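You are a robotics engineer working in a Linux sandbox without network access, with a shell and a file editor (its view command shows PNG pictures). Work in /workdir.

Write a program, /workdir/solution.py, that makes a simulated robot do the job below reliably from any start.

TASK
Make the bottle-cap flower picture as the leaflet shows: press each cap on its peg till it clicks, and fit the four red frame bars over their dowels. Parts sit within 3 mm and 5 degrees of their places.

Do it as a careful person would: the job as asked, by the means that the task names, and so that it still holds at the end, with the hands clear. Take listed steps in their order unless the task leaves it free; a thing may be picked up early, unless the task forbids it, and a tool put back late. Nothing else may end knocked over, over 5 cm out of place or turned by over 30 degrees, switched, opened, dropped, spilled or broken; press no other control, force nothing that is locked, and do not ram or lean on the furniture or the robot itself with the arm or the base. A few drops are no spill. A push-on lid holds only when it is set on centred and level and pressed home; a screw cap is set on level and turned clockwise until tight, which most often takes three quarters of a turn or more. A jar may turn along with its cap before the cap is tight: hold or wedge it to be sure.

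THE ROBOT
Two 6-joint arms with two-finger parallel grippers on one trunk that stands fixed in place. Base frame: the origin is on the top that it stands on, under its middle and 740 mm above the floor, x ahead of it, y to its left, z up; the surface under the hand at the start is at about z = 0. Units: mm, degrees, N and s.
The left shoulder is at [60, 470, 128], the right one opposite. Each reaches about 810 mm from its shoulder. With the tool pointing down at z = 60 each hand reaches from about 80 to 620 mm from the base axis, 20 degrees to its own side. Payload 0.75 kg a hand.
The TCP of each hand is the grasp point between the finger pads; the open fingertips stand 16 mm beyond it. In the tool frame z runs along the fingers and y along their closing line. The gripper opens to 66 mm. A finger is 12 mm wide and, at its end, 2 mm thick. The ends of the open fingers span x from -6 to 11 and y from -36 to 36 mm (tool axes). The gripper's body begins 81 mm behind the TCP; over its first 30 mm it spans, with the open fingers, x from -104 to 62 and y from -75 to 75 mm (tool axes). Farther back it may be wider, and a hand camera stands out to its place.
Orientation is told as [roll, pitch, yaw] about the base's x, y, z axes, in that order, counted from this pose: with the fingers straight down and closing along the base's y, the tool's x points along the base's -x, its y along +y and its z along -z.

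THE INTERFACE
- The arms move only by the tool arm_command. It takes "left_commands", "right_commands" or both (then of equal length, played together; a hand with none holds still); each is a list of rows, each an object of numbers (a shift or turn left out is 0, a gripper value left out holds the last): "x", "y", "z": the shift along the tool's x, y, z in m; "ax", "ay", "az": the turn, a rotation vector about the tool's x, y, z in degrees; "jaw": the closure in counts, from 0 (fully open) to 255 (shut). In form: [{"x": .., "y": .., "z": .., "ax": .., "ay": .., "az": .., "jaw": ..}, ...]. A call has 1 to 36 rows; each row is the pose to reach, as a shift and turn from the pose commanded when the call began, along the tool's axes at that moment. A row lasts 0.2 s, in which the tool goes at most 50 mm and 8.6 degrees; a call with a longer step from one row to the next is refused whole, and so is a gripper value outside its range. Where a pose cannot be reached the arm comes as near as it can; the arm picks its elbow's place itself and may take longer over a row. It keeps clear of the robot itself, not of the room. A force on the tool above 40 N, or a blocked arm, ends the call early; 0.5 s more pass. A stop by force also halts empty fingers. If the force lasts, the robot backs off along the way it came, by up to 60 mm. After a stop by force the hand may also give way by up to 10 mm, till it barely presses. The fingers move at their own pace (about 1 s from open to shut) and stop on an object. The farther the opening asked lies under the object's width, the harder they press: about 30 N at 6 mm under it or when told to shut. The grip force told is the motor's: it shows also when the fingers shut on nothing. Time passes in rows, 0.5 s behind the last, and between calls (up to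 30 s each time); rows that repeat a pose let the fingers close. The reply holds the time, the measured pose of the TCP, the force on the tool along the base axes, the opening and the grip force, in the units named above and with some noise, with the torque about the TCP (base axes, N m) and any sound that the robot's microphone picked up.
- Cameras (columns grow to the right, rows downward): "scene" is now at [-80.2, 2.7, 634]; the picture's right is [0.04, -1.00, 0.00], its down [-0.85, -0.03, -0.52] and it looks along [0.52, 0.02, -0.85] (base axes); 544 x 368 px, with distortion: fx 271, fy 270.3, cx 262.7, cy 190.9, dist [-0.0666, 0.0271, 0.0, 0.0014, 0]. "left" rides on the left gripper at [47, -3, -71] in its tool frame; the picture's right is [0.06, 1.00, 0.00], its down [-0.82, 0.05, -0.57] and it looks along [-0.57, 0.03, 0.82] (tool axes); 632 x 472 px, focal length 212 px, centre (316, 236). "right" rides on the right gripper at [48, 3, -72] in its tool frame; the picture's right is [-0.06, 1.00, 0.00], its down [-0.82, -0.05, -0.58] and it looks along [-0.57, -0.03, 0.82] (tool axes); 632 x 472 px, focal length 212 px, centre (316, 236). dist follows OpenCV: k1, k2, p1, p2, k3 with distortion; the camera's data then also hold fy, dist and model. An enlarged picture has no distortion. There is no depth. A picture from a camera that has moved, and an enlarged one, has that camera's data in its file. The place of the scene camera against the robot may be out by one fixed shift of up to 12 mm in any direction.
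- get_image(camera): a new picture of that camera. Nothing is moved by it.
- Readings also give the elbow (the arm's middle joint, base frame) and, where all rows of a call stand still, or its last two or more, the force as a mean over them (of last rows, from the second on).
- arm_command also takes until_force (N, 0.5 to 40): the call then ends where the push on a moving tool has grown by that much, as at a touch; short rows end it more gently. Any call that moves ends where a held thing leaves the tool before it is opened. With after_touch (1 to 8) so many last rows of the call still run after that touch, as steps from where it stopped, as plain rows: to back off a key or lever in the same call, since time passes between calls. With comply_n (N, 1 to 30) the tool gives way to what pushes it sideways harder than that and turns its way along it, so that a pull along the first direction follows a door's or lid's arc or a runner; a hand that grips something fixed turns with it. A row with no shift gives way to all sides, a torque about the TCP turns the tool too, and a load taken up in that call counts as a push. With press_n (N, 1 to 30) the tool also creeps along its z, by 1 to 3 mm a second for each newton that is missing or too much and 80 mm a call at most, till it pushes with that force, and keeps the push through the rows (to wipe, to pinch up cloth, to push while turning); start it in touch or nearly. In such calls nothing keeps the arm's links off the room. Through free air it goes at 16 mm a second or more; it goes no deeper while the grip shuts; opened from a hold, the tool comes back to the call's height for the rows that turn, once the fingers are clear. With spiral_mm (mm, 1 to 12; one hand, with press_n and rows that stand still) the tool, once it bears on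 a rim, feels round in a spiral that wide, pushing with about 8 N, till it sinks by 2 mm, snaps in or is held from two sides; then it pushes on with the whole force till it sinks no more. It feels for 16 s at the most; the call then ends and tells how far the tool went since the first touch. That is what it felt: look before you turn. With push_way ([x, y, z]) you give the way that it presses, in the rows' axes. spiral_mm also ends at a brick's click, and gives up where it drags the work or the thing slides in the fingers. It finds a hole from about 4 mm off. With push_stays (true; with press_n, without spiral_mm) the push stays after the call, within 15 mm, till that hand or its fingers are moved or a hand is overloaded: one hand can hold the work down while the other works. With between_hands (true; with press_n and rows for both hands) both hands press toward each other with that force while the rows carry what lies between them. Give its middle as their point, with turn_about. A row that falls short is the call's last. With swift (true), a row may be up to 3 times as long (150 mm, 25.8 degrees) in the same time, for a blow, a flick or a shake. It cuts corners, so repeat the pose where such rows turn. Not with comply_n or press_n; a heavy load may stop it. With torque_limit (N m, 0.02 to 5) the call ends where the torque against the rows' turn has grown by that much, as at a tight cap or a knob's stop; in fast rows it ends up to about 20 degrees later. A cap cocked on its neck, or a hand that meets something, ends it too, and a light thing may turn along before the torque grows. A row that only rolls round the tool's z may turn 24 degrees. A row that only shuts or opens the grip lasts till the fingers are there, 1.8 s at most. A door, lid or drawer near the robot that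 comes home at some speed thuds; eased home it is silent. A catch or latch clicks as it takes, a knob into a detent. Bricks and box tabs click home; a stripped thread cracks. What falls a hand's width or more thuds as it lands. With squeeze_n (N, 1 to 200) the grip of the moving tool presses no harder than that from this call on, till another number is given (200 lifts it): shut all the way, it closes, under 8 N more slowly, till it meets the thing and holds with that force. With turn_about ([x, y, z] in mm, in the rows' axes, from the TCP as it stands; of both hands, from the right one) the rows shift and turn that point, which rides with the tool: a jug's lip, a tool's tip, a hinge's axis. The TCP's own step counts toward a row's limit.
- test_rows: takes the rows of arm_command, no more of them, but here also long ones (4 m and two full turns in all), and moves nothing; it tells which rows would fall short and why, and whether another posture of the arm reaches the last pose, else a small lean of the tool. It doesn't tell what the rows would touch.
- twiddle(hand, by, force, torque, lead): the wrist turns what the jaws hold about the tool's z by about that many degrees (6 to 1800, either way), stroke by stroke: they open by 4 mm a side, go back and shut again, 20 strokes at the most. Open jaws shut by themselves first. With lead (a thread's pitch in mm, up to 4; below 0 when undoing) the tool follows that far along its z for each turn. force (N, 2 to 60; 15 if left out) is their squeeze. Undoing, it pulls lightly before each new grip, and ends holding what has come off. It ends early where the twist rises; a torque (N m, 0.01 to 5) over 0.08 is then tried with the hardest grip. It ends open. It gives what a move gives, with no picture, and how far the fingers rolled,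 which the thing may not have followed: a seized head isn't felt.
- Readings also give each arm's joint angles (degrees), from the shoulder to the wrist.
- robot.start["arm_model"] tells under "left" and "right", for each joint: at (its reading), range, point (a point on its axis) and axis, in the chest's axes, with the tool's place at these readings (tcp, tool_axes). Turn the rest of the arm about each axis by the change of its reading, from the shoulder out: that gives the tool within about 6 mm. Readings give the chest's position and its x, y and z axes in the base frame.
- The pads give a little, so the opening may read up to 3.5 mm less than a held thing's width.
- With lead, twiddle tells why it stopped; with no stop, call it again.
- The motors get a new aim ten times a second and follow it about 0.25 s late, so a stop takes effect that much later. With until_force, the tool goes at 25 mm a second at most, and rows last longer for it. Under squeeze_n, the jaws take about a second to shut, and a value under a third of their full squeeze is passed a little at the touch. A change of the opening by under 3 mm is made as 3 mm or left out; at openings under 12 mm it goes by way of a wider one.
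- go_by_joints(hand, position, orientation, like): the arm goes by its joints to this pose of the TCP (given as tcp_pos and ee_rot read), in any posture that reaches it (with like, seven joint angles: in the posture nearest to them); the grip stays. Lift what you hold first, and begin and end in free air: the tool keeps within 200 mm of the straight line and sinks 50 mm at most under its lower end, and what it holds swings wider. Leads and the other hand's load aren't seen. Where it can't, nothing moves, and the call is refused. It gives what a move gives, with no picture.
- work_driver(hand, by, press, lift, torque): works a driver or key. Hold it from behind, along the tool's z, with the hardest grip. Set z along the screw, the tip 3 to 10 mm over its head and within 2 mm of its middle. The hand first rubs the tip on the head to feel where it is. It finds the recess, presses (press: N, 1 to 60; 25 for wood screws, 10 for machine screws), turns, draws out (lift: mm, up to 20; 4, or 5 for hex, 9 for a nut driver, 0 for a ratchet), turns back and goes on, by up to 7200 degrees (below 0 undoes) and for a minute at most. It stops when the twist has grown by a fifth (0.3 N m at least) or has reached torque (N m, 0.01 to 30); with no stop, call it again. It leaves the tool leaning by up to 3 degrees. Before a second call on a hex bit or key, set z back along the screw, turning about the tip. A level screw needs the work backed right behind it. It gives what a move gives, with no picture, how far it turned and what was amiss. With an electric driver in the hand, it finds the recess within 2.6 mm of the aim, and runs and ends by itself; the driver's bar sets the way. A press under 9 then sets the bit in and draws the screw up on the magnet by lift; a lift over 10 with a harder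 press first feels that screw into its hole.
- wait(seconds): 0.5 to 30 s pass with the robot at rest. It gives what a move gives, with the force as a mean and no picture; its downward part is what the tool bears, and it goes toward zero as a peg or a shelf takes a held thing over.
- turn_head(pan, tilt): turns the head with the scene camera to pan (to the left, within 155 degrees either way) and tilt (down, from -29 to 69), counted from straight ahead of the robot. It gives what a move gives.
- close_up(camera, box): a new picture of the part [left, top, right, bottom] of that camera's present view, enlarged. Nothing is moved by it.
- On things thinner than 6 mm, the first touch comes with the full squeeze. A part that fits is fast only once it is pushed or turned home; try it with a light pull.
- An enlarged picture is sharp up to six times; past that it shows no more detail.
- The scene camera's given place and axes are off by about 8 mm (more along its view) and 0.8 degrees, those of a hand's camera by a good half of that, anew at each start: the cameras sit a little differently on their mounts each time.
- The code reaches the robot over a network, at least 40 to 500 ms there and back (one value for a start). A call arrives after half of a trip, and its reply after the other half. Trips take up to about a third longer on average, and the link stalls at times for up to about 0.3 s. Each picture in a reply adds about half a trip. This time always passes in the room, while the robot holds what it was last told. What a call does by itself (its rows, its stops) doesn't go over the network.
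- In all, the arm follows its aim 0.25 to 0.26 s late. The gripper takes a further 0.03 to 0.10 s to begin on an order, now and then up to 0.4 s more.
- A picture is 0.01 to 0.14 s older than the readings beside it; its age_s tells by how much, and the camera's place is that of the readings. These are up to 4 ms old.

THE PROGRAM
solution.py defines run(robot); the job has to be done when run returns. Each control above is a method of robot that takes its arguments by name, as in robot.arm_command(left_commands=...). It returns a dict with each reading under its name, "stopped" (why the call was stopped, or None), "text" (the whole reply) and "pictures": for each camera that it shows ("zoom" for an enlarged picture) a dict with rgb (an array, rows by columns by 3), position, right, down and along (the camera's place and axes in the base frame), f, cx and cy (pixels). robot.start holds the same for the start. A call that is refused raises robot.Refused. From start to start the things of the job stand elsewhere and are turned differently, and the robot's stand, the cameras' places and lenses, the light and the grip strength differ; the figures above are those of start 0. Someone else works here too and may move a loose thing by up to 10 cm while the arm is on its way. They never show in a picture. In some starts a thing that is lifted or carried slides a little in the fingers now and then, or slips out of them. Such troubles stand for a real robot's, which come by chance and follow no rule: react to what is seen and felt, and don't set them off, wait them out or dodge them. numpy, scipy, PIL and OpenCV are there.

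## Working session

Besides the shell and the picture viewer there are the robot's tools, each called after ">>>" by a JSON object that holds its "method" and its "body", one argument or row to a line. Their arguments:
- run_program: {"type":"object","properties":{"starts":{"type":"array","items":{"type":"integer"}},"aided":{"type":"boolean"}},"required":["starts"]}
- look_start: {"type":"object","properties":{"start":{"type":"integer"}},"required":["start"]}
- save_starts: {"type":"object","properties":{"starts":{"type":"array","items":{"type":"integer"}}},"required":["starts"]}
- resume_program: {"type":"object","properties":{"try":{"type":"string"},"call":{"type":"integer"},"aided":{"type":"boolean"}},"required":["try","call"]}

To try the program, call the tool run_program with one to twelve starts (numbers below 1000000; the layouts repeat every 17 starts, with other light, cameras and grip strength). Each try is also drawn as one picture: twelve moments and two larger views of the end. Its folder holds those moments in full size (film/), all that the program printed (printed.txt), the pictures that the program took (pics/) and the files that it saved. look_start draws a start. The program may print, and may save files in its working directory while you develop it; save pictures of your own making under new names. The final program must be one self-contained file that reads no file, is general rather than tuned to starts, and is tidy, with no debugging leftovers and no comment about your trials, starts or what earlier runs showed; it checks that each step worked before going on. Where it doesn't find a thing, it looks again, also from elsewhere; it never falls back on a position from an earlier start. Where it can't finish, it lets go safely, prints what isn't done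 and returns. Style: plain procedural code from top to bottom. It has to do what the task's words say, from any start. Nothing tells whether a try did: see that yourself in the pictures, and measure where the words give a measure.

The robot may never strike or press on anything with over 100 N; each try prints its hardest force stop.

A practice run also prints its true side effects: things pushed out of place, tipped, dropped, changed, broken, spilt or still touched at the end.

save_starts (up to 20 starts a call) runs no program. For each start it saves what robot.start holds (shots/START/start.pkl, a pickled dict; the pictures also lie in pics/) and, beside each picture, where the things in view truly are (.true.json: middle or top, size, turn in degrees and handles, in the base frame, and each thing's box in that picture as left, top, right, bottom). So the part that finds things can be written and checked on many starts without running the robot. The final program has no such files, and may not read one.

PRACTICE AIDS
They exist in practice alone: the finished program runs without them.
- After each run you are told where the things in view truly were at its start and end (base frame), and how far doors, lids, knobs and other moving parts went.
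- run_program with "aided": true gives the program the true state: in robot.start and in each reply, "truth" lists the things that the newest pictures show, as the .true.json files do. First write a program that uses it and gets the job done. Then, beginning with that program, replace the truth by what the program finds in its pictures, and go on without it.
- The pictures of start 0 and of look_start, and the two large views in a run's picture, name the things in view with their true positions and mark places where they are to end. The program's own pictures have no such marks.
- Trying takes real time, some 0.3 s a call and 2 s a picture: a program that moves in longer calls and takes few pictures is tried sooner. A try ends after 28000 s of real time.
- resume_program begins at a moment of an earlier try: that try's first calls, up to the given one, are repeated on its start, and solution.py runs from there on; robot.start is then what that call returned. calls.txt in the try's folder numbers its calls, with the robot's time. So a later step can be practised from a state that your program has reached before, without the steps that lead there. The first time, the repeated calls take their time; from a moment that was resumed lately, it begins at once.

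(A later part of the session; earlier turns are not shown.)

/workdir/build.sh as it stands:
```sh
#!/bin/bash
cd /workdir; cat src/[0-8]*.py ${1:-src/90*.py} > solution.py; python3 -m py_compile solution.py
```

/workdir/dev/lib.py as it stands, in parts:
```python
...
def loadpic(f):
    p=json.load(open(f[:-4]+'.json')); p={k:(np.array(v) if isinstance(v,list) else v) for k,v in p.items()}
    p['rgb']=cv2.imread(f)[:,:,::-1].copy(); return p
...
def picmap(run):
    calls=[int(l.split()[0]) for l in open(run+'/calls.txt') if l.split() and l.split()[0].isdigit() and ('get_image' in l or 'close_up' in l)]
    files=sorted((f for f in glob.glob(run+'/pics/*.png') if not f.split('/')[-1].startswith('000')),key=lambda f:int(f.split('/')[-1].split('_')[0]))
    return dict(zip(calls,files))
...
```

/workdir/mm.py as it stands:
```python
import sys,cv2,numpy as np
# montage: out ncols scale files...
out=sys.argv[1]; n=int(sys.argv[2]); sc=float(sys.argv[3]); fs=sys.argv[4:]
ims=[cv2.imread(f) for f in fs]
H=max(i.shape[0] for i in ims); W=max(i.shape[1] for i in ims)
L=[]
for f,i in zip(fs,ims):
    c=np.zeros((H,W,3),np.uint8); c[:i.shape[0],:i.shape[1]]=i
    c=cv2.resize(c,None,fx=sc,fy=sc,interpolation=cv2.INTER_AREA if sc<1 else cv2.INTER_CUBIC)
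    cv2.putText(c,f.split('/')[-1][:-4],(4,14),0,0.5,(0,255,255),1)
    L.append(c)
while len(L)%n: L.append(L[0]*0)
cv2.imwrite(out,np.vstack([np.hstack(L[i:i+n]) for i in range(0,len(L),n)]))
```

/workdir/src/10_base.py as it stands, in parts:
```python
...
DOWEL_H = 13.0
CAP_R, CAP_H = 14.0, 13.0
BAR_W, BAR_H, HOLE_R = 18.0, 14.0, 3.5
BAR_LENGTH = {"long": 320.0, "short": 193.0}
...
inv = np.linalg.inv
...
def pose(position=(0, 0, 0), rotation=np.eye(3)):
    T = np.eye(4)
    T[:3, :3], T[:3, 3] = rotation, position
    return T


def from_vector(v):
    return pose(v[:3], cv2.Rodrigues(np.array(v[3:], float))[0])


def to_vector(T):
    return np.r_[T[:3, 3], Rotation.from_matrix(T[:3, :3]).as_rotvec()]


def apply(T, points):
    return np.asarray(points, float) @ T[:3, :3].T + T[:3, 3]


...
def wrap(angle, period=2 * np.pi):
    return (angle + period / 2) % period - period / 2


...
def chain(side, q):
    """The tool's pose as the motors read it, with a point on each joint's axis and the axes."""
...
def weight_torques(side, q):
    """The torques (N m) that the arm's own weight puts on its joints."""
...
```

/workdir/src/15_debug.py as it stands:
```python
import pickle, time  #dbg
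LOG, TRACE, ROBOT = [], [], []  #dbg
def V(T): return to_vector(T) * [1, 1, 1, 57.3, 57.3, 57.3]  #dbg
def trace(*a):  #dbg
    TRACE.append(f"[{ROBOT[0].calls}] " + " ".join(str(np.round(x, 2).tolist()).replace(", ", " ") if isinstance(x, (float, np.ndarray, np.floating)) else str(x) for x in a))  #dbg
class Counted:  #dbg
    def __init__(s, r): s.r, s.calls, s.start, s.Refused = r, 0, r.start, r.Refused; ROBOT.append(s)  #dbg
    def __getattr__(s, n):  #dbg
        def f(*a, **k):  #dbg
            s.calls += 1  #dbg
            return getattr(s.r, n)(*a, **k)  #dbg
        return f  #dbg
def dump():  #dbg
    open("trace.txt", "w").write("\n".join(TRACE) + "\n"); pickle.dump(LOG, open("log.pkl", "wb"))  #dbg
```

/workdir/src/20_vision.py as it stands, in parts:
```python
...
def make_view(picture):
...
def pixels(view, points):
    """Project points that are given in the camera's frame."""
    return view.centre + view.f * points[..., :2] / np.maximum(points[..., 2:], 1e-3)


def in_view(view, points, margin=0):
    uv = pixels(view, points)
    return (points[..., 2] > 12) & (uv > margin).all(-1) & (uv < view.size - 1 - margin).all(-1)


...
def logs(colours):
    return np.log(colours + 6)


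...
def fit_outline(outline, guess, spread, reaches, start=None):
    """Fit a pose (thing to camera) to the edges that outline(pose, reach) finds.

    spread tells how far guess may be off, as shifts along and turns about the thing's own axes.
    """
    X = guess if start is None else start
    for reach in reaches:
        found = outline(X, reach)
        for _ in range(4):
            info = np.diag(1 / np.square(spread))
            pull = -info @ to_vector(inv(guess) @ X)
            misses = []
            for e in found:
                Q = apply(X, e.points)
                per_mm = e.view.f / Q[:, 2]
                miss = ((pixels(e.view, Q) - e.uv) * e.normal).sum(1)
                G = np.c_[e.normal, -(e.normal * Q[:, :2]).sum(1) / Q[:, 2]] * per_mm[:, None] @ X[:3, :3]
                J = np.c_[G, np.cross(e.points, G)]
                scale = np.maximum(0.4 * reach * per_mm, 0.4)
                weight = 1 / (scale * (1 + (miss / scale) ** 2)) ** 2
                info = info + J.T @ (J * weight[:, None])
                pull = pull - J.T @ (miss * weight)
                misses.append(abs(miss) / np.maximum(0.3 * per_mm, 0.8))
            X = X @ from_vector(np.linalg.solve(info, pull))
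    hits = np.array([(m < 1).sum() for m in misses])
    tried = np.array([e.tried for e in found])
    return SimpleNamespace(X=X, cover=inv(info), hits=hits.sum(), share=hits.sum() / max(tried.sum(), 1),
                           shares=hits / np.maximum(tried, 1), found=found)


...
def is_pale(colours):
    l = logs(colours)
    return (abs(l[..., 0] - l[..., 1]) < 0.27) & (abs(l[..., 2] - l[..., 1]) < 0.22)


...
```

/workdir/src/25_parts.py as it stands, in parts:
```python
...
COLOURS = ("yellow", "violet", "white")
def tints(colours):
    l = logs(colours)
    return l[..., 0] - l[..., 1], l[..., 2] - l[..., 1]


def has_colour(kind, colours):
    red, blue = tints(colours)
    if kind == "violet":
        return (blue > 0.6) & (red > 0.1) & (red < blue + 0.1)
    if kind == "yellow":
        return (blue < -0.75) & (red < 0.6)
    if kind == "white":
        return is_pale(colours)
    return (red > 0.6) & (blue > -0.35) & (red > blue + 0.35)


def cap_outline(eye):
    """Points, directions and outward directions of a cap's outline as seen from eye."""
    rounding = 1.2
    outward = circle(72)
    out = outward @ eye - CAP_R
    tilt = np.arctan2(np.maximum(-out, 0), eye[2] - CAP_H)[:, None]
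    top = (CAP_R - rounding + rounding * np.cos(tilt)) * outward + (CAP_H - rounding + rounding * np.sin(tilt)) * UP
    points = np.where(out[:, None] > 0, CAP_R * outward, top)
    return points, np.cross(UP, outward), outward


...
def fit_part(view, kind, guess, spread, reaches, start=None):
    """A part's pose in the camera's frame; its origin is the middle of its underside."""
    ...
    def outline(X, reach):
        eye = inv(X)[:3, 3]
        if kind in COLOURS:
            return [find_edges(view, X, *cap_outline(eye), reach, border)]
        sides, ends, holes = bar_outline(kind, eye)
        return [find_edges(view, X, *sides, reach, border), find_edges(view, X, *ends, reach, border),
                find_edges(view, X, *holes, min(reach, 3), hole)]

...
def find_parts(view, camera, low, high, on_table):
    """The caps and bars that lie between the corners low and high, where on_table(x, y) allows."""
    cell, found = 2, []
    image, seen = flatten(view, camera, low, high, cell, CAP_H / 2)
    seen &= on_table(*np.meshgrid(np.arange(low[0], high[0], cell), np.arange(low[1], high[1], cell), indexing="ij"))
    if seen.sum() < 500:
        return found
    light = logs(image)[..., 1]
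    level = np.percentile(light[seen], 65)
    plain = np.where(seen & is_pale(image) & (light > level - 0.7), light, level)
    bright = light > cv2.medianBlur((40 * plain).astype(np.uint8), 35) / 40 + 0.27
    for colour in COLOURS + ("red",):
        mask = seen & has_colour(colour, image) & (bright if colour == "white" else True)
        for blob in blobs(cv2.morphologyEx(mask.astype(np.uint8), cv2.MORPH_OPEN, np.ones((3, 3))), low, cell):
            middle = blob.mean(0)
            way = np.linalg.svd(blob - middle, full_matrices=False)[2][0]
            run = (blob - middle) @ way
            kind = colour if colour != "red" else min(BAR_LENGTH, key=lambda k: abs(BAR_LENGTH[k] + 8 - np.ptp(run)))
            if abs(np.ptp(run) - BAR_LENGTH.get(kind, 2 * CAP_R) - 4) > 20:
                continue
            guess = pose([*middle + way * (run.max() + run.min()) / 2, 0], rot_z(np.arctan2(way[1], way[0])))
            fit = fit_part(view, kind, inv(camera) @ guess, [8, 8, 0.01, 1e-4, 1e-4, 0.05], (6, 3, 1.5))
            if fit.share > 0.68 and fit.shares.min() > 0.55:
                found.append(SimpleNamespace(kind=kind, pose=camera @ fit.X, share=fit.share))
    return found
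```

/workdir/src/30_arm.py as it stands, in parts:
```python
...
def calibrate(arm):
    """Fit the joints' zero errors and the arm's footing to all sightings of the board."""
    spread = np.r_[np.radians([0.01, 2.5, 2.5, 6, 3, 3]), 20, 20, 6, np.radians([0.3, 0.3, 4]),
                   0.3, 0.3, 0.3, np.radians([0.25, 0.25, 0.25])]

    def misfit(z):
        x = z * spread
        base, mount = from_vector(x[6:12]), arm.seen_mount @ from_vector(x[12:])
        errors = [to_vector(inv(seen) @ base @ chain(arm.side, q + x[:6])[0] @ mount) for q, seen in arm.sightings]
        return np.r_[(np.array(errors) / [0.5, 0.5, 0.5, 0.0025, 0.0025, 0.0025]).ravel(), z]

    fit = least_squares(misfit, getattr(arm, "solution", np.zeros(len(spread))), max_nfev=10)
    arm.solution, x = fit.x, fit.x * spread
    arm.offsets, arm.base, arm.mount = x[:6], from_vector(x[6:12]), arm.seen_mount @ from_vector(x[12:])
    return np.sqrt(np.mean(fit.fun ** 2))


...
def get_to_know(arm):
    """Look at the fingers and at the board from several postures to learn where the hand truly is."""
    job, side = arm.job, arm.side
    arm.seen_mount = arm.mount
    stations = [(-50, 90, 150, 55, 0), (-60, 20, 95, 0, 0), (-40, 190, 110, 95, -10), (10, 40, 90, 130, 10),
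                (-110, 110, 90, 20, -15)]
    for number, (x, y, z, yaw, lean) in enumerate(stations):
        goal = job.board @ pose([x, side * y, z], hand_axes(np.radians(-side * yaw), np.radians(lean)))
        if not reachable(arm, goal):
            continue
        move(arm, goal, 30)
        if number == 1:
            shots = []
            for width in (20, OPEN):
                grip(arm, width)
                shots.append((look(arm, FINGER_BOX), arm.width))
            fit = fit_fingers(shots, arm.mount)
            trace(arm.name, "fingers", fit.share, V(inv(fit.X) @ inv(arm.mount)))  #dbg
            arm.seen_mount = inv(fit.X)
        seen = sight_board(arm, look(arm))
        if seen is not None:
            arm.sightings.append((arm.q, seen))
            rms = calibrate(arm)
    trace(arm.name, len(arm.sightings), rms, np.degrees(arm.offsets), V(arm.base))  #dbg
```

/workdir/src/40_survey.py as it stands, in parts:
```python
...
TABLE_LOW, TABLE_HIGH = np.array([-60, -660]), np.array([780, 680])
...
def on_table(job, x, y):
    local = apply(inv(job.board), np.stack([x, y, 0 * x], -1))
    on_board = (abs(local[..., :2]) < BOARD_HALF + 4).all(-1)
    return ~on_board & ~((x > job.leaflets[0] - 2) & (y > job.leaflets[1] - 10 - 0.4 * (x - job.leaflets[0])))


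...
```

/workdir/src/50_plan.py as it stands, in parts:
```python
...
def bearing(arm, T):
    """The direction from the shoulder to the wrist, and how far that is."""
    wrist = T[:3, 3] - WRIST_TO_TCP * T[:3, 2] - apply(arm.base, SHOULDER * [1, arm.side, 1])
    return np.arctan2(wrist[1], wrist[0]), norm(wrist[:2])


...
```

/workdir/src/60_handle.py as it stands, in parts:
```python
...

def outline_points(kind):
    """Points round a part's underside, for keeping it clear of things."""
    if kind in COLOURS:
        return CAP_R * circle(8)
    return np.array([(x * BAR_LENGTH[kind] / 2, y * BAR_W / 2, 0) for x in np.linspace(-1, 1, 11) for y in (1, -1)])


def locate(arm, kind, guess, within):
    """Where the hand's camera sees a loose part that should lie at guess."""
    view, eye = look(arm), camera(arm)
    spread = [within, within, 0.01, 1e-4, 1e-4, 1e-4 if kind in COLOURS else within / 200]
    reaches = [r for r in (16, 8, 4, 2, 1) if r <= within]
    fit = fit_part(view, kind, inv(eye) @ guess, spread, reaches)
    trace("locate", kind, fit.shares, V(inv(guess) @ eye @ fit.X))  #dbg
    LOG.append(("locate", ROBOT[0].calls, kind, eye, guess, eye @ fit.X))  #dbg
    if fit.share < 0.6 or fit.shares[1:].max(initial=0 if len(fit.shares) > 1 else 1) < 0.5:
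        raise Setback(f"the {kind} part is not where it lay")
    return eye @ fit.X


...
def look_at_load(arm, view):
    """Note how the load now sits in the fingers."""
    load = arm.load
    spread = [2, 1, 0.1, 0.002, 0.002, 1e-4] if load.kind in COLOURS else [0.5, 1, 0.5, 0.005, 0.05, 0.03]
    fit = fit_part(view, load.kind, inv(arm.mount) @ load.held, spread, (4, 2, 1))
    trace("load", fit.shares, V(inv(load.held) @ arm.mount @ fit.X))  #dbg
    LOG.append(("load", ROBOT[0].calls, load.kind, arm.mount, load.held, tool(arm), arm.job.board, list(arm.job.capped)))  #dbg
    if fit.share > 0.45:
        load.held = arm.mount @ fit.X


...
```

View /workdir/v/a.png

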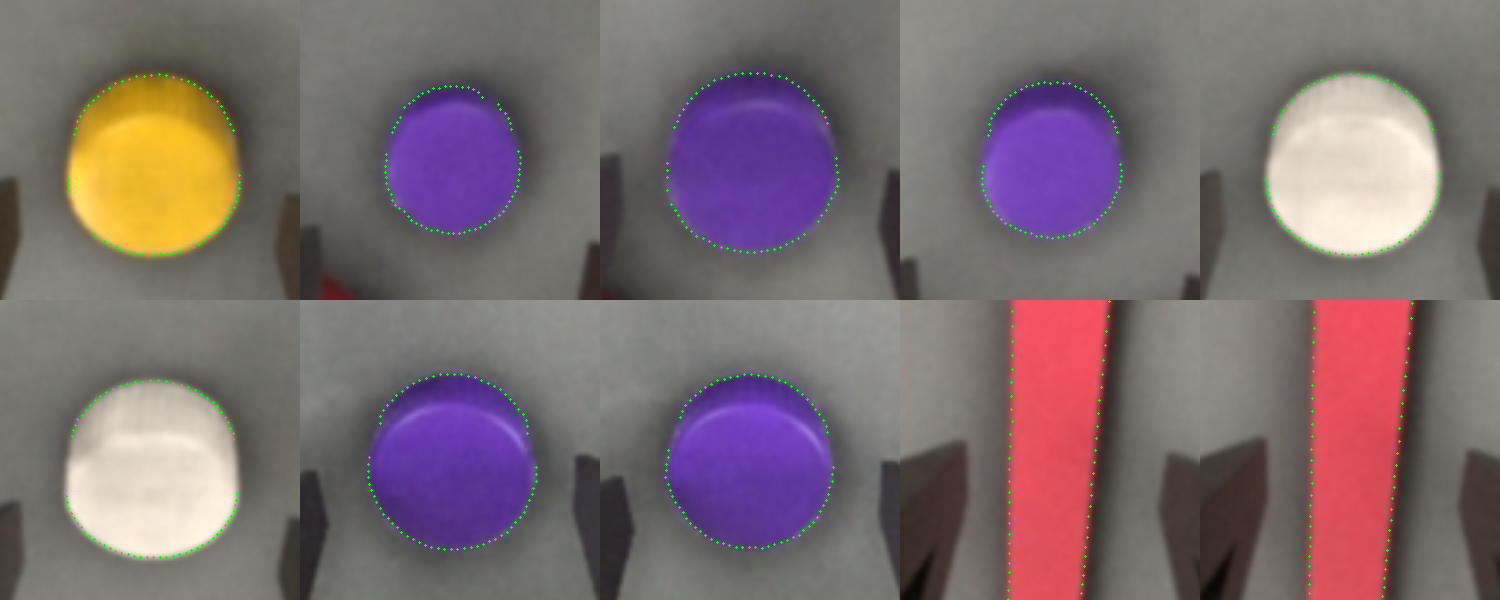

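```bash
cd /workdir; cat > dev/c2.py <<'E'
exec(open('/workdir/dev/lib.py').read())
run='runs/011_start0'; PM=picmap(run); L=pickle.load(open(run+'/log.pkl','rb'))
D={}
for r in L:
    if r[0]=='locate' and r[2] in COLOURS:
        _,n,kind,eye,guess,at=r; v=make_view(loadpic(PM[n]))
        f=fit_part(v,kind,inv(eye)@at,[4,4,.01,1e-4,1e-4,1e-4],(2,1.5)); e=f.found[0]; Q=apply(f.X,e.points)
        miss=((e.uv-pixels(v,Q))*e.normal).sum(1)*Q[:,2]/v.f
        E=inv(f.X)[:3,3]; a=np.degrees(abs(wrap(np.arctan2(e.points[:,1],e.points[:,0])-np.arctan2(E[1],E[0]))))
        D.setdefault((kind,E[2]<120),[]).append(np.c_[a,miss])
for k,d in sorted(D.items()):
    n=len(d); d=np.vstack(d); print(k,n,np.array([np.median(d[(d[:,0]>=a)&(d[:,0]<a+15),1]) for a in range(0,180,15)]).round(2))
for r in L:
    if r[0]=='locate' and r[2] not in COLOURS:
        _,n,kind,eye,guess,at=r; v=make_view(loadpic(PM[n]))
        f=fit_part(v,kind,inv(eye)@at,[4,4,.01,1e-4,1e-4,.02],(3,2)); o=[]
        for e in f.found:
            Q=apply(f.X,e.points); miss=((e.uv-pixels(v,Q))*e.normal).sum(1)*Q[:,2]/v.f
            for sg in (-1,1):
                m=miss[e.points[:,0]*sg>0]; o.append(f"{np.median(m):.2f}/{m.std():.2f}({len(m)})" if len(m) else '-')
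        print(n,kind,inv(f.X)[:3,3].round(),o)
E
python3 dev/c2.py; grep -E "load|board" runs/011_start0/trace.txt | cut -c1-90
```

```text
('violet', np.False_) 21 [-0.3  -0.27 -0.25 -0.22 -0.29 -0.32 -0.36 -0.32 -0.32 -0.36 -0.39 -0.42]
('violet', np.True_) 19 [-0.16 -0.17 -0.15 -0.1  -0.1  -0.26 -0.42 -0.54 -0.67 -0.73 -0.75 -0.76]
('white', np.False_) 7 [-0.29 -0.23 -0.2  -0.12 -0.09 -0.2  -0.23 -0.23 -0.25 -0.24 -0.24 -0.27]
('white', np.True_) 15 [-0.26 -0.23 -0.2  -0.14 -0.07 -0.21 -0.31 -0.37 -0.36 -0.41 -0.35 -0.36]
('yellow', np.False_) 2 [-0.24 -0.15 -0.19 -0.08 -0.09 -0.18 -0.26 -0.15 -0.14 -0.15 -0.25 -0.21]
('yellow', np.True_) 2 [-0.23 -0.25 -0.2  -0.17 -0.12 -0.24 -0.3  -0.37 -0.33 -0.34 -0.35 -0.44]
641 long [-142.    6.  122.] ['-0.00/0.11(56)', '0.07/0.19(60)', '-', '-0.17/0.10(12)', '0.09/0.09(24)', '0.05/0.37(15)']
644 long [-74.   6.  87.] ['-0.05/0.07(28)', '-0.00/0.16(60)', '-', '0.02/0.10(12)', '-', '0.07/0.19(21)']
677 long [-115.   -5.  138.] ['0.09/0.09(60)', '0.23/0.11(60)', '-', '-0.80/0.45(12)', '0.40/0.91(20)', '0.45/0.28(24)']
682 long [-43.  -4. 104.] ['-0.02/0.05(28)', '0.05/0.12(60)', '-', '-0.31/0.33(12)', '-', '0.54/0.29(24)']
721 short [-65.  -3. 141.] ['0.09/0.07(60)', '0.13/0.09(60)', '-', '-0.93/0.15(12)', '0.50/0.84(20)', '0.62/0.29(24)']
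731 short [-65.  -3. 138.] ['0.11/0.05(60)', '0.14/0.10(60)', '-', '-1.24/0.17(12)', '0.48/0.52(24)', '0.71/0.53(24)']
741 short [-64.  -5. 138.] ['0.10/0.06(60)', '0.09/0.07(60)', '-', '-0.17/0.20(12)', '0.40/1.10(17)', '0.74/0.41(24)']
744 short [-44.  -4. 106.] ['0.01/0.06(47)', '0.01/0.10(60)', '-', '-0.19/0.13(12)', '-0.41/1.16(12)', '0.60/0.36(24)']
787 short [-72.   7. 139.] ['0.01/0.09(60)', '0.06/0.12(60)', '-0.32/0.06(12)', '-0.72/0.21(12)', '0.17/0.12(24)', '0.37/0.39(24)']
792 short [-46.   6. 108.] ['-0.00/0.06(48)', '0.01/0.11(60)', '-', '-0.53/0.12(12)', '0.11/0.32(24)', '0.26/0.19(24)']
[60] load [0.44] [-0.04 0.04 -0.06 0.0 0.02 0.0]
[60] board 0.5 315 [0.37 -0.5 -0.42 -0.04 -0.05 -0.01]
[93] load [0.54] [0.22 0.6 -0.03 -0.01 0.0 -0.0]
[93] board 0.58 361 [0.16 0.41 -0.13 0.06 -0.06 -0.07]
[274] load [0.39] [-0.15 0.57 -0.01 -0.0 -0.0 -0.0]
[274] board 0.38 209 [0.66 -0.26 -0.19 0.04 0.03 -0.04]
[347] load [0.44] [0.31 -0.05 0.0 -0.0 0.0 -0.0]
[347] board 0.75 347 [0.77 0.07 -0.08 0.05 -0.03 -0.03]
[375] load [0.85] [0.06 -0.12 -0.05 0.0 0.01 0.0]
[375] board 0.45 269 [0.45 0.32 -0.29 0.02 -0.11 -0.05]
[407] load [0.5] [-0.87 0.15 -0.03 -0.0 0.01 -0.0]
[407] board 0.78 294 [1.0 -0.78 0.33 -0.17 -0.08 0.06]
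[451] load [0.74] [0.02 0.3 -0.07 -0.0 0.02 -0.0]
[451] board 0.63 296 [0.76 -0.74 -0.22 -0.11 -0.08 -0.05]
[554] load [0.51] [0.25 0.15 -0.01 0.0 0.0 -0.0]
[554] board 0.55 303 [0.9 -0.8 0.11 -0.13 0.09 0.0]
[628] load [0.47] [-1.16 0.15 -0.02 -0.0 -0.0 0.0]
[628] board 0.45 278 [0.43 0.07 -0.23 -0.07 -0.08 -0.0]
[659] load [0.8 0.83 0.71] [0.04 -0.1 -0.34 -0.0 -0.01 -0.12]
[659] board 0.53 215 [0.24 0.12 0.27 -0.07 0.01 0.08]
[694] load [0.94 1.0 0.92] [0.01 0.13 -0.6 -0.06 -0.03 0.01]
[694] board 0.46 191 [0.48 -1.38 -0.28 -0.08 0.09 -0.05]
[703] load [0.93 1.0 0.58] [0.06 0.02 -0.28 0.04 0.1 -0.02]
[703] board 0.46 188 [0.17 -1.0 -0.15 -0.1 0.06 0.03]
[760] load [0.9 1.0 0.34] [0.52 0.24 -0.65 -0.04 -0.19 -0.02]
[760] board 0.49 180 [0.3 -0.02 -0.96 0.07 -0.01 -0.07]
[771] load [0.91 1.0 0.77] [1.61 0.03 -0.54 -0.06 0.21 -0.01]
[771] board 0.5 176 [0.32 -0.09 -0.89 0.02 -0.05 -0.08]
[805] load [0.83 1.0 0.98] [-0.08 -0.09 -0.48 0.04 -0.09 0.06]
[805] board 0.6 228 [0.35 -0.2 -0.1 -0.02 -0.07 -0.02]
```

```bash
cd /workdir; cat > dev/k14.py <<'E'
exec(open('/workdir/dev/lib.py').read())
A=[]
for f in sorted(glob.glob('runs/009_start*')):
    L=pickle.load(open(f+'/log.pkl','rb'))
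    for name,side in (('left',1),('right',-1)): A.append((side,L[name][0],L[name][1]))
def solve(g,spread,ret=False):
    out=[];X=[]
    for side,S,sm in A:
        W=[weight_torques(side,q) for q,_ in S]
        def misfit(z):
            x=z*spread; b=pose([0,0,g[3]])@from_vector(x[6:12]); m=pose(g[:3])@sm@from_vector(x[12:])
            e=[to_vector(inv(seen)@b@chain(side,q+x[:6]+np.radians([0,g[4],g[5],0,g[6],0])+np.radians([0,g[7],g[8],0,g[9],0])*w)[0]@m) for (q,seen),w in zip(S,W)]
            return np.r_[(np.array(e)/[.3,.3,.3,.002,.002,.002]).ravel(),z]
        z=np.zeros(18)
        for it in range(3):
            r=misfit(z); J=np.array([(misfit(z+1e-4*e)-r)/1e-4 for e in np.eye(18)]).T; z=z-np.linalg.lstsq(J,r,rcond=None)[0]
        out.append(misfit(z)); X.append(z*spread)
    return (np.array(X),out) if ret else np.concatenate(out)
spread=np.r_[np.radians([0.01,.5,.5,6,3,3]),20,20,1.0,np.radians([.03,.03,4]),.3,.3,.3,np.radians([.25,.25,.25])]
g=np.array([3,0,0,0,0,0,0,0,0,0.]); P=np.array([3,3,3,5,1,1,1,.3,.3,2])
for it in range(2):
    r=solve(g,spread); print('rms',np.sqrt(np.mean(r**2)))
    J=np.array([(solve(g+1e-3*e,spread)-r)/1e-3 for e in np.eye(10)]).T
    H=J.T@J+np.diag(1/P**2); g=g-np.linalg.solve(H,J.T@r+(g-[3,0,0,0,0,0,0,0,0,0])/P**2); print(g,np.sqrt(np.diag(inv(H))))
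X,o=solve(g,spread,True); print('rms',np.sqrt(np.mean(np.square(o))))
X[:,[0,1,2,3,4,5,9,10,11,15,16,17]]*=57.3; print(X.mean(0).round(2)); print(X.std(0).round(2))
print([round(bearing(SimpleNamespace(base=np.eye(4),side=A[0][0]),chain(1,q)[0])[1]) for q,_ in A[0][1]])
E
python3 dev/k14.py
```

```text
rms 0.6190956361439907
[ 3.028 -0.107 -1.097 -1.418  0.229 -0.725 -0.295 -0.029  0.19  -0.38 ] [0.085 0.105 0.302 0.576 0.152 0.218 0.58  0.007 0.049 0.182]
rms 0.5535046493121496
[ 3.028 -0.107 -1.094 -1.42   0.229 -0.725 -0.294 -0.029  0.19  -0.379] [0.085 0.105 0.302 0.577 0.152 0.218 0.58  0.007 0.049 0.182]
rms 0.5535061126106916
[ 0.    0.   -0.01 -0.27 -0.15 -0.55 -1.29  3.32 -0.   -0.    0.    0.31 -0.   -0.   -0.    0.09  0.04  0.03]
[ 0.    0.21  0.23  2.81  1.64  1.85 13.58  5.95  0.21  0.01  0.01  0.79  0.1   0.18  0.1   0.17  0.08  0.1 ]
[466, 518, 411, 530, 456]
```

```bash
cd /workdir; python3 - <<'E'
def sub(f,a,b):
    s=open(f).read(); assert a in s,(f,a); open(f,'w').write(s.replace(a,b))
sub('src/10_base.py',"CAP_R, CAP_H = 14.0, 13.0","CAP_R, CAP_H = 13.8, 13.0")
sub('src/10_base.py',"18.0, 14.0, 3.5","18.0, 14.0, 3.25")
sub('src/25_parts.py',"def cap_outline(eye):","def cap_outline(kind, eye):")
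sub('src/25_parts.py',"rounding = 1.2",'rounding = 2.4 if kind == "violet" else 1.7')
sub('src/25_parts.py',"*cap_outline(eye)","*cap_outline(kind, eye)")
sub('src/20_vision.py',"np.maximum(0.3 * per_mm, 0.8)","np.maximum(0.55 * per_mm, 0.9)")
sub('src/30_arm.py',"np.radians([0.01, 2.5, 2.5, 6, 3, 3]), 20, 20, 6, np.radians([0.3, 0.3, 4])","np.radians([0.01, 0.6, 0.6, 6, 3, 3]), 20, 20, 1.5, np.radians([0.04, 0.04, 4])")
sub('src/30_arm.py',"(-110, 110, 90, 20, -15)]","(-110, 110, 90, 20, -15), (-40, 230, 130, 10, 0)]")
sub('src/30_arm.py',"""    trace(arm.name, len(arm.sightings)""","""    LOG.append(("calib", side, arm.sightings, arm.seen_mount, arm.offsets, arm.base, arm.mount, job.board, job.eye))  #dbg
    trace(arm.name, len(arm.sightings)""")
sub('src/60_handle.py',"""    spread = [within, within, 0.01, 1e-4, 1e-4, 1e-4 if kind in COLOURS else within / 200]
""","""    spread = [within, within, 0.1, 1e-4, 1e-4, 1e-4] if kind in COLOURS else [within, within, 1, 1e-4, 0.002, within / 200]
""")
sub('src/60_handle.py',"kind, eye, guess, eye @ fit.X))","kind, eye, guess, eye @ fit.X, arm.side, arm.q))")
sub('src/60_handle.py',"list(arm.job.capped)))","list(arm.job.capped), arm.side, arm.q))")
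sub('src/60_handle.py',"""    if fit.share < 0.6 or fit.shares[1:].max(initial=0 if len(fit.shares) > 1 else 1) < 0.5:""","""    if fit.shares[0] < 0.6 or (kind in BAR_LENGTH and fit.shares[1:].max() < 0.5):""")
E
./build.sh
```

```text
(no output)
```

>>> {"method": "run_program", "body": {
  "starts": [0,9]
}}

```text
start 0: the program ran to its end; ended at 1068 s after 673 calls; force stops 0; side effects: none; picture: runs/012_start0/film.png
truly, at the start (base frame, mm): long frame bar middle [376.0, 196.0, 7.0], turned -1.0 degrees; long frame bar middle [320.0, -280.0, 7.0], turned -1.0 degrees; short frame bar middle [417.0, 378.0, 7.0], turned 97.0 degrees; short frame bar middle [400.0, -327.0, 7.0], turned -3.0 degrees; yellow bottle cap middle [407.0, -430.0, 7.0], turned -97.0 degrees; yellow bottle cap middle [506.0, 290.0, 7.0], turned -109.0 degrees; violet bottle cap middle [318.0, -427.0, 7.0], turned -2.0 degrees; violet bottle cap middle [222.0, 270.0, 7.0], turned 40.0 degrees; violet bottle cap middle [285.0, 250.0, 7.0], turned -93.0 degrees; violet bottle cap middle [340.0, -499.0, 7.0], turned -58.0 degrees; violet bottle cap middle [117.0, -327.0, 7.0], turned 17.0 degrees; white bottle cap middle [475.0, -222.0, 7.0], turned -1.0 degrees; white bottle cap middle [625.0, -354.0, 7.0], turned 30.0 degrees; white bottle cap middle [344.0, 310.0, 7.0], turned -132.0 degrees; white bottle cap middle [474.0, 479.0, 7.0], turned -78.0 degrees; white bottle cap middle [506.0, 77.0, 7.0], turned 180.0 degrees
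truly, at the end (base frame, mm): long frame bar middle [236.0, -15.0, 22.0], turned -90.0 degrees; long frame bar middle [449.0, -15.0, 22.0], turned 90.0 degrees; short frame bar middle [342.0, 136.0, 22.0], turned -180.0 degrees; short frame bar middle [343.0, -165.0, 22.0], turned 0.0 degrees; yellow bottle cap middle [377.0, -67.0, 22.0], turned -53.0 degrees; yellow bottle cap middle [373.0, 59.0, 22.0], turned -64.0 degrees; violet bottle cap middle [346.0, 32.0, 22.0], turned 24.0 degrees; violet bottle cap middle [391.0, 26.0, 22.0], turned 25.0 degrees; violet bottle cap middle [410.0, 66.0, 22.0], turned -68.0 degrees; violet bottle cap middle [378.0, 97.0, 22.0], turned 28.0 degrees; violet bottle cap middle [301.0, -127.0, 22.0], turned 9.0 degrees; white bottle cap middle [414.0, -73.0, 22.0], turned -3.0 degrees; white bottle cap middle [382.0, -104.0, 22.0], turned 90.0 degrees; white bottle cap middle [350.0, -39.0, 22.0], turned -163.0 degrees; white bottle cap middle [395.0, -33.0, 22.0], turned -169.0 degrees; white bottle cap middle [343.0, -83.0, 22.0], turned -166.0 degrees
225 the violet part is not where it lay
unfilled []

start 9: the program ran to its end; ended at 1147 s after 616 calls; force stops 0; side effects: none; picture: runs/012_start9/film.png
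truly, at the start (base frame, mm): long frame bar middle [344.0, 246.0, 7.0], turned -3.0 degrees; long frame bar middle [296.0, -186.0, 7.0], turned -178.0 degrees; short frame bar middle [386.0, 485.0, 7.0], turned 29.0 degrees; short frame bar middle [298.0, -318.0, 7.0], turned 106.0 degrees; yellow bottle cap middle [93.0, 17.0, 7.0], turned -48.0 degrees; yellow bottle cap middle [372.0, 360.0, 7.0], turned 19.0 degrees; violet bottle cap middle [413.0, -287.0, 7.0], turned -120.0 degrees; violet bottle cap middle [303.0, 307.0, 7.0], turned 49.0 degrees; violet bottle cap middle [444.0, 366.0, 7.0], turned -26.0 degrees; violet bottle cap middle [528.0, -370.0, 7.0], turned 78.0 degrees; violet bottle cap middle [193.0, -277.0, 7.0], turned -24.0 degrees; white bottle cap middle [256.0, -462.0, 7.0], turned -58.0 degrees; white bottle cap middle [399.0, -389.0, 7.0], turned 149.0 degrees; white bottle cap middle [292.0, 381.0, 7.0], turned 101.0 degrees; white bottle cap middle [230.0, 531.0, 7.0], turned -62.0 degrees; white bottle cap middle [445.0, 167.0, 7.0], turned -83.0 degrees
truly, at the end (base frame, mm): long frame bar middle [344.0, 246.0, 7.0], turned -3.0 degrees; long frame bar middle [399.0, 35.0, 22.0], turned -90.0 degrees; short frame bar middle [293.0, 186.0, 22.0], turned 0.0 degrees; short frame bar middle [298.0, -318.0, 7.0], turned 106.0 degrees; yellow bottle cap middle [327.0, -17.0, 22.0], turned -122.0 degrees; yellow bottle cap middle [323.0, 109.0, 22.0], turned -43.0 degrees; violet bottle cap middle [341.0, 76.0, 22.0], turned -67.0 degrees; violet bottle cap middle [360.0, 116.0, 22.0], turned 99.0 degrees; violet bottle cap middle [289.0, 126.0, 22.0], turned 26.0 degrees; violet bottle cap middle [328.0, 147.0, 22.0], turned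 97.0 degrees; violet bottle cap middle [251.0, -77.0, 22.0], turned -15.0 degrees; white bottle cap middle [365.0, -23.0, 22.0], turned -37.0 degrees; white bottle cap middle [333.0, -55.0, 22.0], turned -158.0 degrees; white bottle cap middle [293.0, -34.0, 22.0], turned 108.0 degrees; white bottle cap middle [301.0, 10.0, 22.0], turned -147.0 degrees; white bottle cap middle [253.0, 43.0, 22.0], turned 1.0 degrees
205 the violet part is not where it lay
520 no loose long part is in sight
528 no loose long part is in sight
531 no loose long part is in sight
534 no loose long part is in sight
568 the short part is not where it lay
582 the short part is not where it lay
595 the short part is not where it lay
605 the short part is not where it lay
unfilled [('long', None), ('short', None)]
```

```bash
cd /workdir; for r in 012_start0 012_start9; do echo == $r; grep -E "^\[[0-9]+\] (left|right) " runs/$r/trace.txt | cut -c1-130; grep -B1 SETBACK runs/$r/trace.txt | grep locate | cut -c1-110; grep PLAN runs/$r/trace.txt | cut -d' ' -f3- | tr '\n' ';'; echo; done; cat > dev/c3.py <<'E'
exec(open('/workdir/dev/lib.py').read())
def pic(run,n): return picmap('runs/'+run)[n]
import subprocess
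subprocess.run(['python3','mm.py','v/a.png','3','0.8',pic('012_start0',225),pic('012_start9',205),pic('012_start9',568),pic('012_start9',526),pic('012_start9',527),pic('012_start9',528)])
E
python3 dev/c3.py
```

```text
== 012_start0
[17] left fingers 0.7 [0.76 -0.3 1.51 -0.01 0.16 0.02]
[26] left 6 0.51 [-0.0 -0.07 -0.04 2.16 -0.94 0.91] [6.26 -3.6 -0.93 0.0 -0.0 0.79]
[36] right fingers 0.64 [1.54 3.69 -2.0 0.03 -0.2 -0.03]
[45] right 6 0.39 [-0.0 -0.14 0.01 0.0 0.6 -3.48] [5.68 -2.71 -0.79 0.0 0.0 -0.11]
[225] locate violet [0.6] [-0.04 -0.37 0.0 -0.0 -0.0 0.0]
yellow 0 5.21 5.21;yellow 6 4.2 4.2;violet 1 2.25 2.25;violet 2 3.53 3.53;violet 3 3.35 3.35;violet 4 6.99 6.99;violet 4 6.99 6.99;violet 5 6.99 6.99;white 7 2.33 2.33;white 8 3.41 3.41;white 9 6.5 6.5;white 10 4.12 4.12;white 11 5.5 5.5;white 12 2.0 2.0;violet 13 3.5 3.5;long None 5.18 5.18;long None 2.3 2.3;short None 3.08 3.08;short None 2.43 2.43;
== 012_start9
[17] left fingers 0.67 [-0.86 3.12 0.22 -0.0 -0.18 0.12]
[26] left 6 0.52 [-0.0 -0.34 0.37 3.64 0.67 -0.97] [10.44 12.45 -0.15 0.0 -0.0 1.32]
[36] right fingers 0.71 [-6.8 -3.05 -0.33 0.3 -0.3 0.34]
[45] right 5 0.38 [0.0 -0.06 0.07 -0.9 -0.17 -1.43] [-5.35 11.34 -0.27 0.0 0.0 0.42]
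[205] locate violet [0.0] [0.0 -0.0 0.0 0.0 -0.0 -0.0]
[568] locate short [0.66 0.0 0.42] [-0.74 0.01 -0.14 -0.0 -0.0 0.06]
[582] locate short [0.52 0.0 0.23] [-0.06 0.04 -0.06 0.0 0.0 -0.02]
[595] locate short [0.51 0.0 0.25] [0.03 0.04 0.13 -0.0 0.0 0.02]
[605] locate short [0.65 0.0 0.42] [-0.39 0.14 -0.06 0.0 -0.0 0.03]
yellow 0 4.19 4.19;yellow 6 6.82 6.82;violet 1 3.97 3.97;violet 2 4.59 4.59;violet 3 4.63 4.63;violet 4 4.55 4.55;violet 4 3.31 3.31;violet 5 8.3 8.3;white 7 2.3 2.3;white 8 2.28 2.28;white 9 3.9 3.9;white 10 2.78 2.78;white 11 4.71 4.71;white 12 5.37 5.37;violet 13 2.01 2.01;long None 5.4 5.4;short None 3.31 3.31;short None 3.29 3.29;short None 3.29 3.29;short None 3.29 3.29;short None 3.3 3.3;
```

View /workdir/v/a.png

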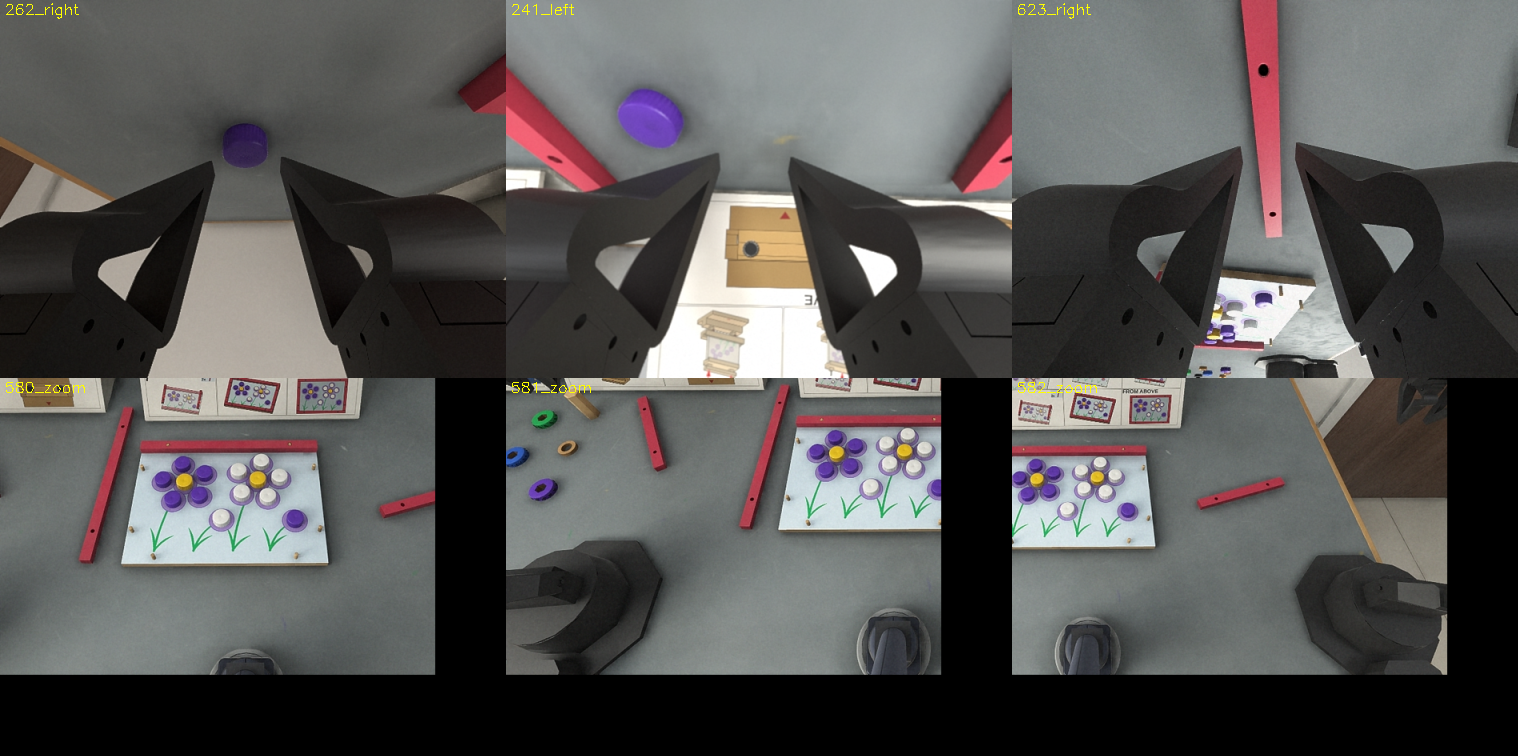

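```bash
cd /workdir; python3 - <<'E'
def sub(f,a,b):
    s=open(f).read(); assert a in s,(f,a); open(f,'w').write(s.replace(a,b))
f='src/25_parts.py'
s=open(f).read(); i=s.index("def has_colour"); j=s.index("def cap_outline")
s=s[:i]+'''def has_colour(kind, colours):
    red, blue = tints(colours)
    if kind == "violet":
        return (blue > 0.55) & (red > 0.1) & (red < blue + 0.1)
    if kind == "yellow":
        return (blue < -0.7) & (red < 0.6)
    if kind == "white":
        return is_pale(colours)
    return (red > 0.33) & (blue > -0.2 - 0.15 * red) & (red > blue + 0.22)


def strength(kind, colours):
    """A measure that is higher on such a part than on what lies round it."""
    red, blue = tints(colours)
    return {"violet": blue, "yellow": -blue, "white": 1.5 * logs(colours)[..., 1]}.get(kind, red)


'''+s[j:]
open(f,'w').write(s)
sub(f,"""        if kind == "white":
            return is_pale(inside) & (logs(inside)[..., 1] > logs(outside)[..., 1] + 0.1)
        return has_colour(kind, inside) & ~has_colour(kind, outside)
""","""        return has_colour(kind, inside) & (strength(kind, inside) > strength(kind, outside) + 0.17)
""")
sub(f,"""            fit = fit_part(view, kind, inv(camera) @ guess, [8, 8, 0.01, 1e-4, 1e-4, 0.05], (6, 3, 1.5))
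            if fit.share > 0.68 and fit.shares.min() > 0.55:
""","""            spread = [8, 8, 0.01, 1e-4, 1e-4, 1e-4] if kind in COLOURS else [8, 8, 10, 1e-4, 1e-4, 0.05]
            fit = fit_part(view, kind, inv(camera) @ guess, spread, (6, 3, 1.5))
            whole = in_view(view, apply(fit.X, outline_points(kind)), 3).all()
            if DEBUG and kind not in COLOURS: print(kind, middle.round(), np.ptp(run).round(), fit.shares, whole, (camera @ fit.X)[2, 3].round(1))  #dbg
            if whole and fit.shares[0] > 0.72 and fit.share > 0.6:
""")
s=open('src/60_handle.py').read(); i=s.index("def outline_points"); j=s.index("def locate")
op=s[i:j]; open('src/60_handle.py','w').write(s[:i]+s[j:])
sub(f,"def cap_outline",op+"def cap_outline")
open('src/15_debug.py','a').write("DEBUG = False  #dbg\n")
E
cat > dev/c4.py <<'E'
exec(open('/workdir/dev/lib.py').read())
for run in sys.argv[1:]:
  run='runs/'+run; PM=picmap(run); L=pickle.load(open(run+'/log.pkl','rb')); R={}
  for r in L:
    if r[0]=='locate':
        n,kind,eye,guess,at=r[1:6]; v=make_view(loadpic(PM[n]))
        f=fit_part(v,kind,inv(eye)@at,[4,4,3,1e-4,1e-4,1e-4 if kind in COLOURS else .02],(4,2,1))
        R.setdefault(('loc',kind),[]).append(f"{f.share:.2f}/{(eye@f.X)[2,3]:.1f}")
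    if r[0]=='load':
        n,kind,mount,held=r[1:5]; v=make_view(loadpic(PM[n]))
        f=fit_part(v,kind,inv(mount)@held,[2,1,3,1e-4,1e-4,1e-4 if kind in COLOURS else .02],(4,2,1)); d=V(inv(held)@mount@f.X)
        R.setdefault(('load',kind),[]).append(f"{f.share:.2f}/{d[0]:.1f},{d[2]:.1f}")
  for k in sorted(R): print(*k,*R[k])
E
python3 dev/c4.py 012_start0 012_start9
cat > dev/c5.py <<'E'
exec(open('/workdir/dev/lib.py').read())
DEBUG=True
run='runs/012_start9'; PM=picmap(run); L=pickle.load(open(run+'/log.pkl','rb')); B,eye=L[0][-2:]
job=SimpleNamespace(board=B,eye=eye,leaflets=B[:2,3]+[208,-212])
for n in (526,527,528): print([p.kind for p in find_parts(make_view(loadpic(PM[n])),eye,TABLE_LOW,TABLE_HIGH,lambda x,y:on_table(job,x,y))])
E
python3 dev/c5.py; awk '/PLAN violet 5/,/PLAN white 7/' runs/012_start9/trace.txt | cut -c1-170
```

```text
load long 0.83/0.7,-0.2 0.97/0.9,-0.9
load short 0.94/0.4,-0.3 0.93/-0.2,0.2 0.92/-0.1,0.3
load violet 0.89/0.4,-1.3 0.75/1.8,-1.1 0.78/-0.6,0.6 0.46/-0.1,0.4 0.82/-0.8,0.5 0.82/2.0,-4.9
load white 0.60/0.1,-0.3 0.96/-0.7,1.5 0.64/-0.5,-0.0 0.89/-0.4,-0.2 0.74/-0.3,-0.1 0.83/0.4,-0.5
load yellow 0.85/-0.4,-0.6 0.81/-0.3,-0.1
loc long 0.89/-0.3 0.98/0.1 1.00/-0.2 0.99/0.2
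loc short 1.00/-1.5 1.00/-0.9 0.99/-0.5 1.00/0.0
loc violet 0.97/0.5 1.00/0.5 1.00/0.5 0.99/-0.3 1.00/0.8 1.00/0.7 1.00/2.1 0.68/0.5 1.00/1.5 0.71/0.9 1.00/0.8 1.00/0.0 0.83/-5.3 0.92/-0.3
loc white 1.00/1.0 1.00/0.7 1.00/1.5 1.00/1.3 1.00/0.1 1.00/-0.1 1.00/0.4 1.00/0.1 1.00/0.5 1.00/0.2 1.00/0.5 1.00/-0.1
loc yellow 1.00/0.4 0.90/0.0 1.00/0.7 1.00/0.5
load long 0.83/0.3,-0.3
load short 0.94/0.0,-0.3
load violet 0.90/0.3,-0.7 0.53/-0.5,0.9 0.76/-0.4,1.2 0.93/-0.2,0.7 0.64/-2.1,1.0 0.64/0.5,-0.8
load white 0.53/0.6,-2.7 0.86/-0.8,0.6 0.68/-0.5,0.3 0.97/-0.4,0.4 0.89/-0.6,-0.1 0.82/0.1,-1.4
load yellow 0.75/0.1,0.2 1.00/-0.0,-0.6
loc long 0.95/0.3 0.99/0.3
loc short 0.99/0.7 1.00/0.6 0.96/-0.2 0.98/-0.1 0.90/-0.2 0.98/-0.1 0.90/-0.1 0.97/-0.2
loc violet 1.00/1.0 1.00/0.9 0.99/1.6 1.00/1.6 1.00/2.0 1.00/1.3 1.00/1.6 0.00/0.1 0.97/1.4 0.94/1.2 1.00/1.5 0.97/1.4 0.90/1.1 0.97/1.0
loc white 1.00/0.8 1.00/0.5 1.00/1.0 1.00/0.8 1.00/1.1 1.00/0.7 0.97/1.8 1.00/0.5 1.00/0.6 1.00/0.2 0.93/1.8 1.00/1.4
loc yellow 1.00/1.8 1.00/0.7 0.81/-0.6 0.92/-0.1
long [339. 258.] 317.0 [0.992 1.    1.   ] True -2.4
long [416.  48.] 330.0 [0.15 0.25 0.25] True 8.0
['long']
long [339. 258.] 317.0 [0.992 1.    1.   ] True -2.7
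short [384. 499.] 207.0 [0.875 1.    1.   ] True -4.2
['long', 'short']
short [ 297. -307.] 203.0 [1. 1. 1.] True -2.8
long [416.  32.] 306.0 [0.092 0.    0.417] False 7.2
['short']
[246] PLAN violet 5 8.3 8.3
[246]  direct right [525.89 -356.47 0.0 0.0 -0.0 28.98] [-7.99 0.0 20.4 0.0 140.01 0.0] [325.98 158.65 15.0 0.0 0.0 48.15]
[249] locate violet [0.99] [0.21 -1.74 0.07 -0.0 -0.0 -0.0]
[251] locate violet [0.94] [0.87 0.21 0.07 0.0 -0.0 0.0]
[253] take violet right miss 0.32 [0.27 -0.16 0.69 0.07 -0.01 -0.18]
[255] width 26.8
[259] load [0.31] [-0.58 -0.11 0.0 -0.0 -0.0 -0.0]
[259] board 0.79 112 [0.13 0.19 0.38 0.05 -0.02 0.27]
[260] settled 0.29 11.19
[261]   lower 8.0 [-0.34 -0.12 7.11] [-0.9 -4.8 0.3]
[262]   lower 6.0 [0.69 0.01 7.52] [-2.0 -4.6 0.8]
[263]   lower 3.0 [0.51 0.3 5.42] [0.9 0.5 2.5]
[264]   lower 0.0 [0.9 0.35 2.94] [0.6 1.4 2.3]
[265]   push [0.36 -0.02 0.7] [-2.6 -6.5 4.3]
[266]   press 8 [0.51 -0.04 0.61] [-1.3 -4.8 8.1] 
[267]   press 12 [0.71 -0.1 -0.39] [1.0 1.9 10.8] heard: snap
[271] PLAN white 7 2.3 2.3
```

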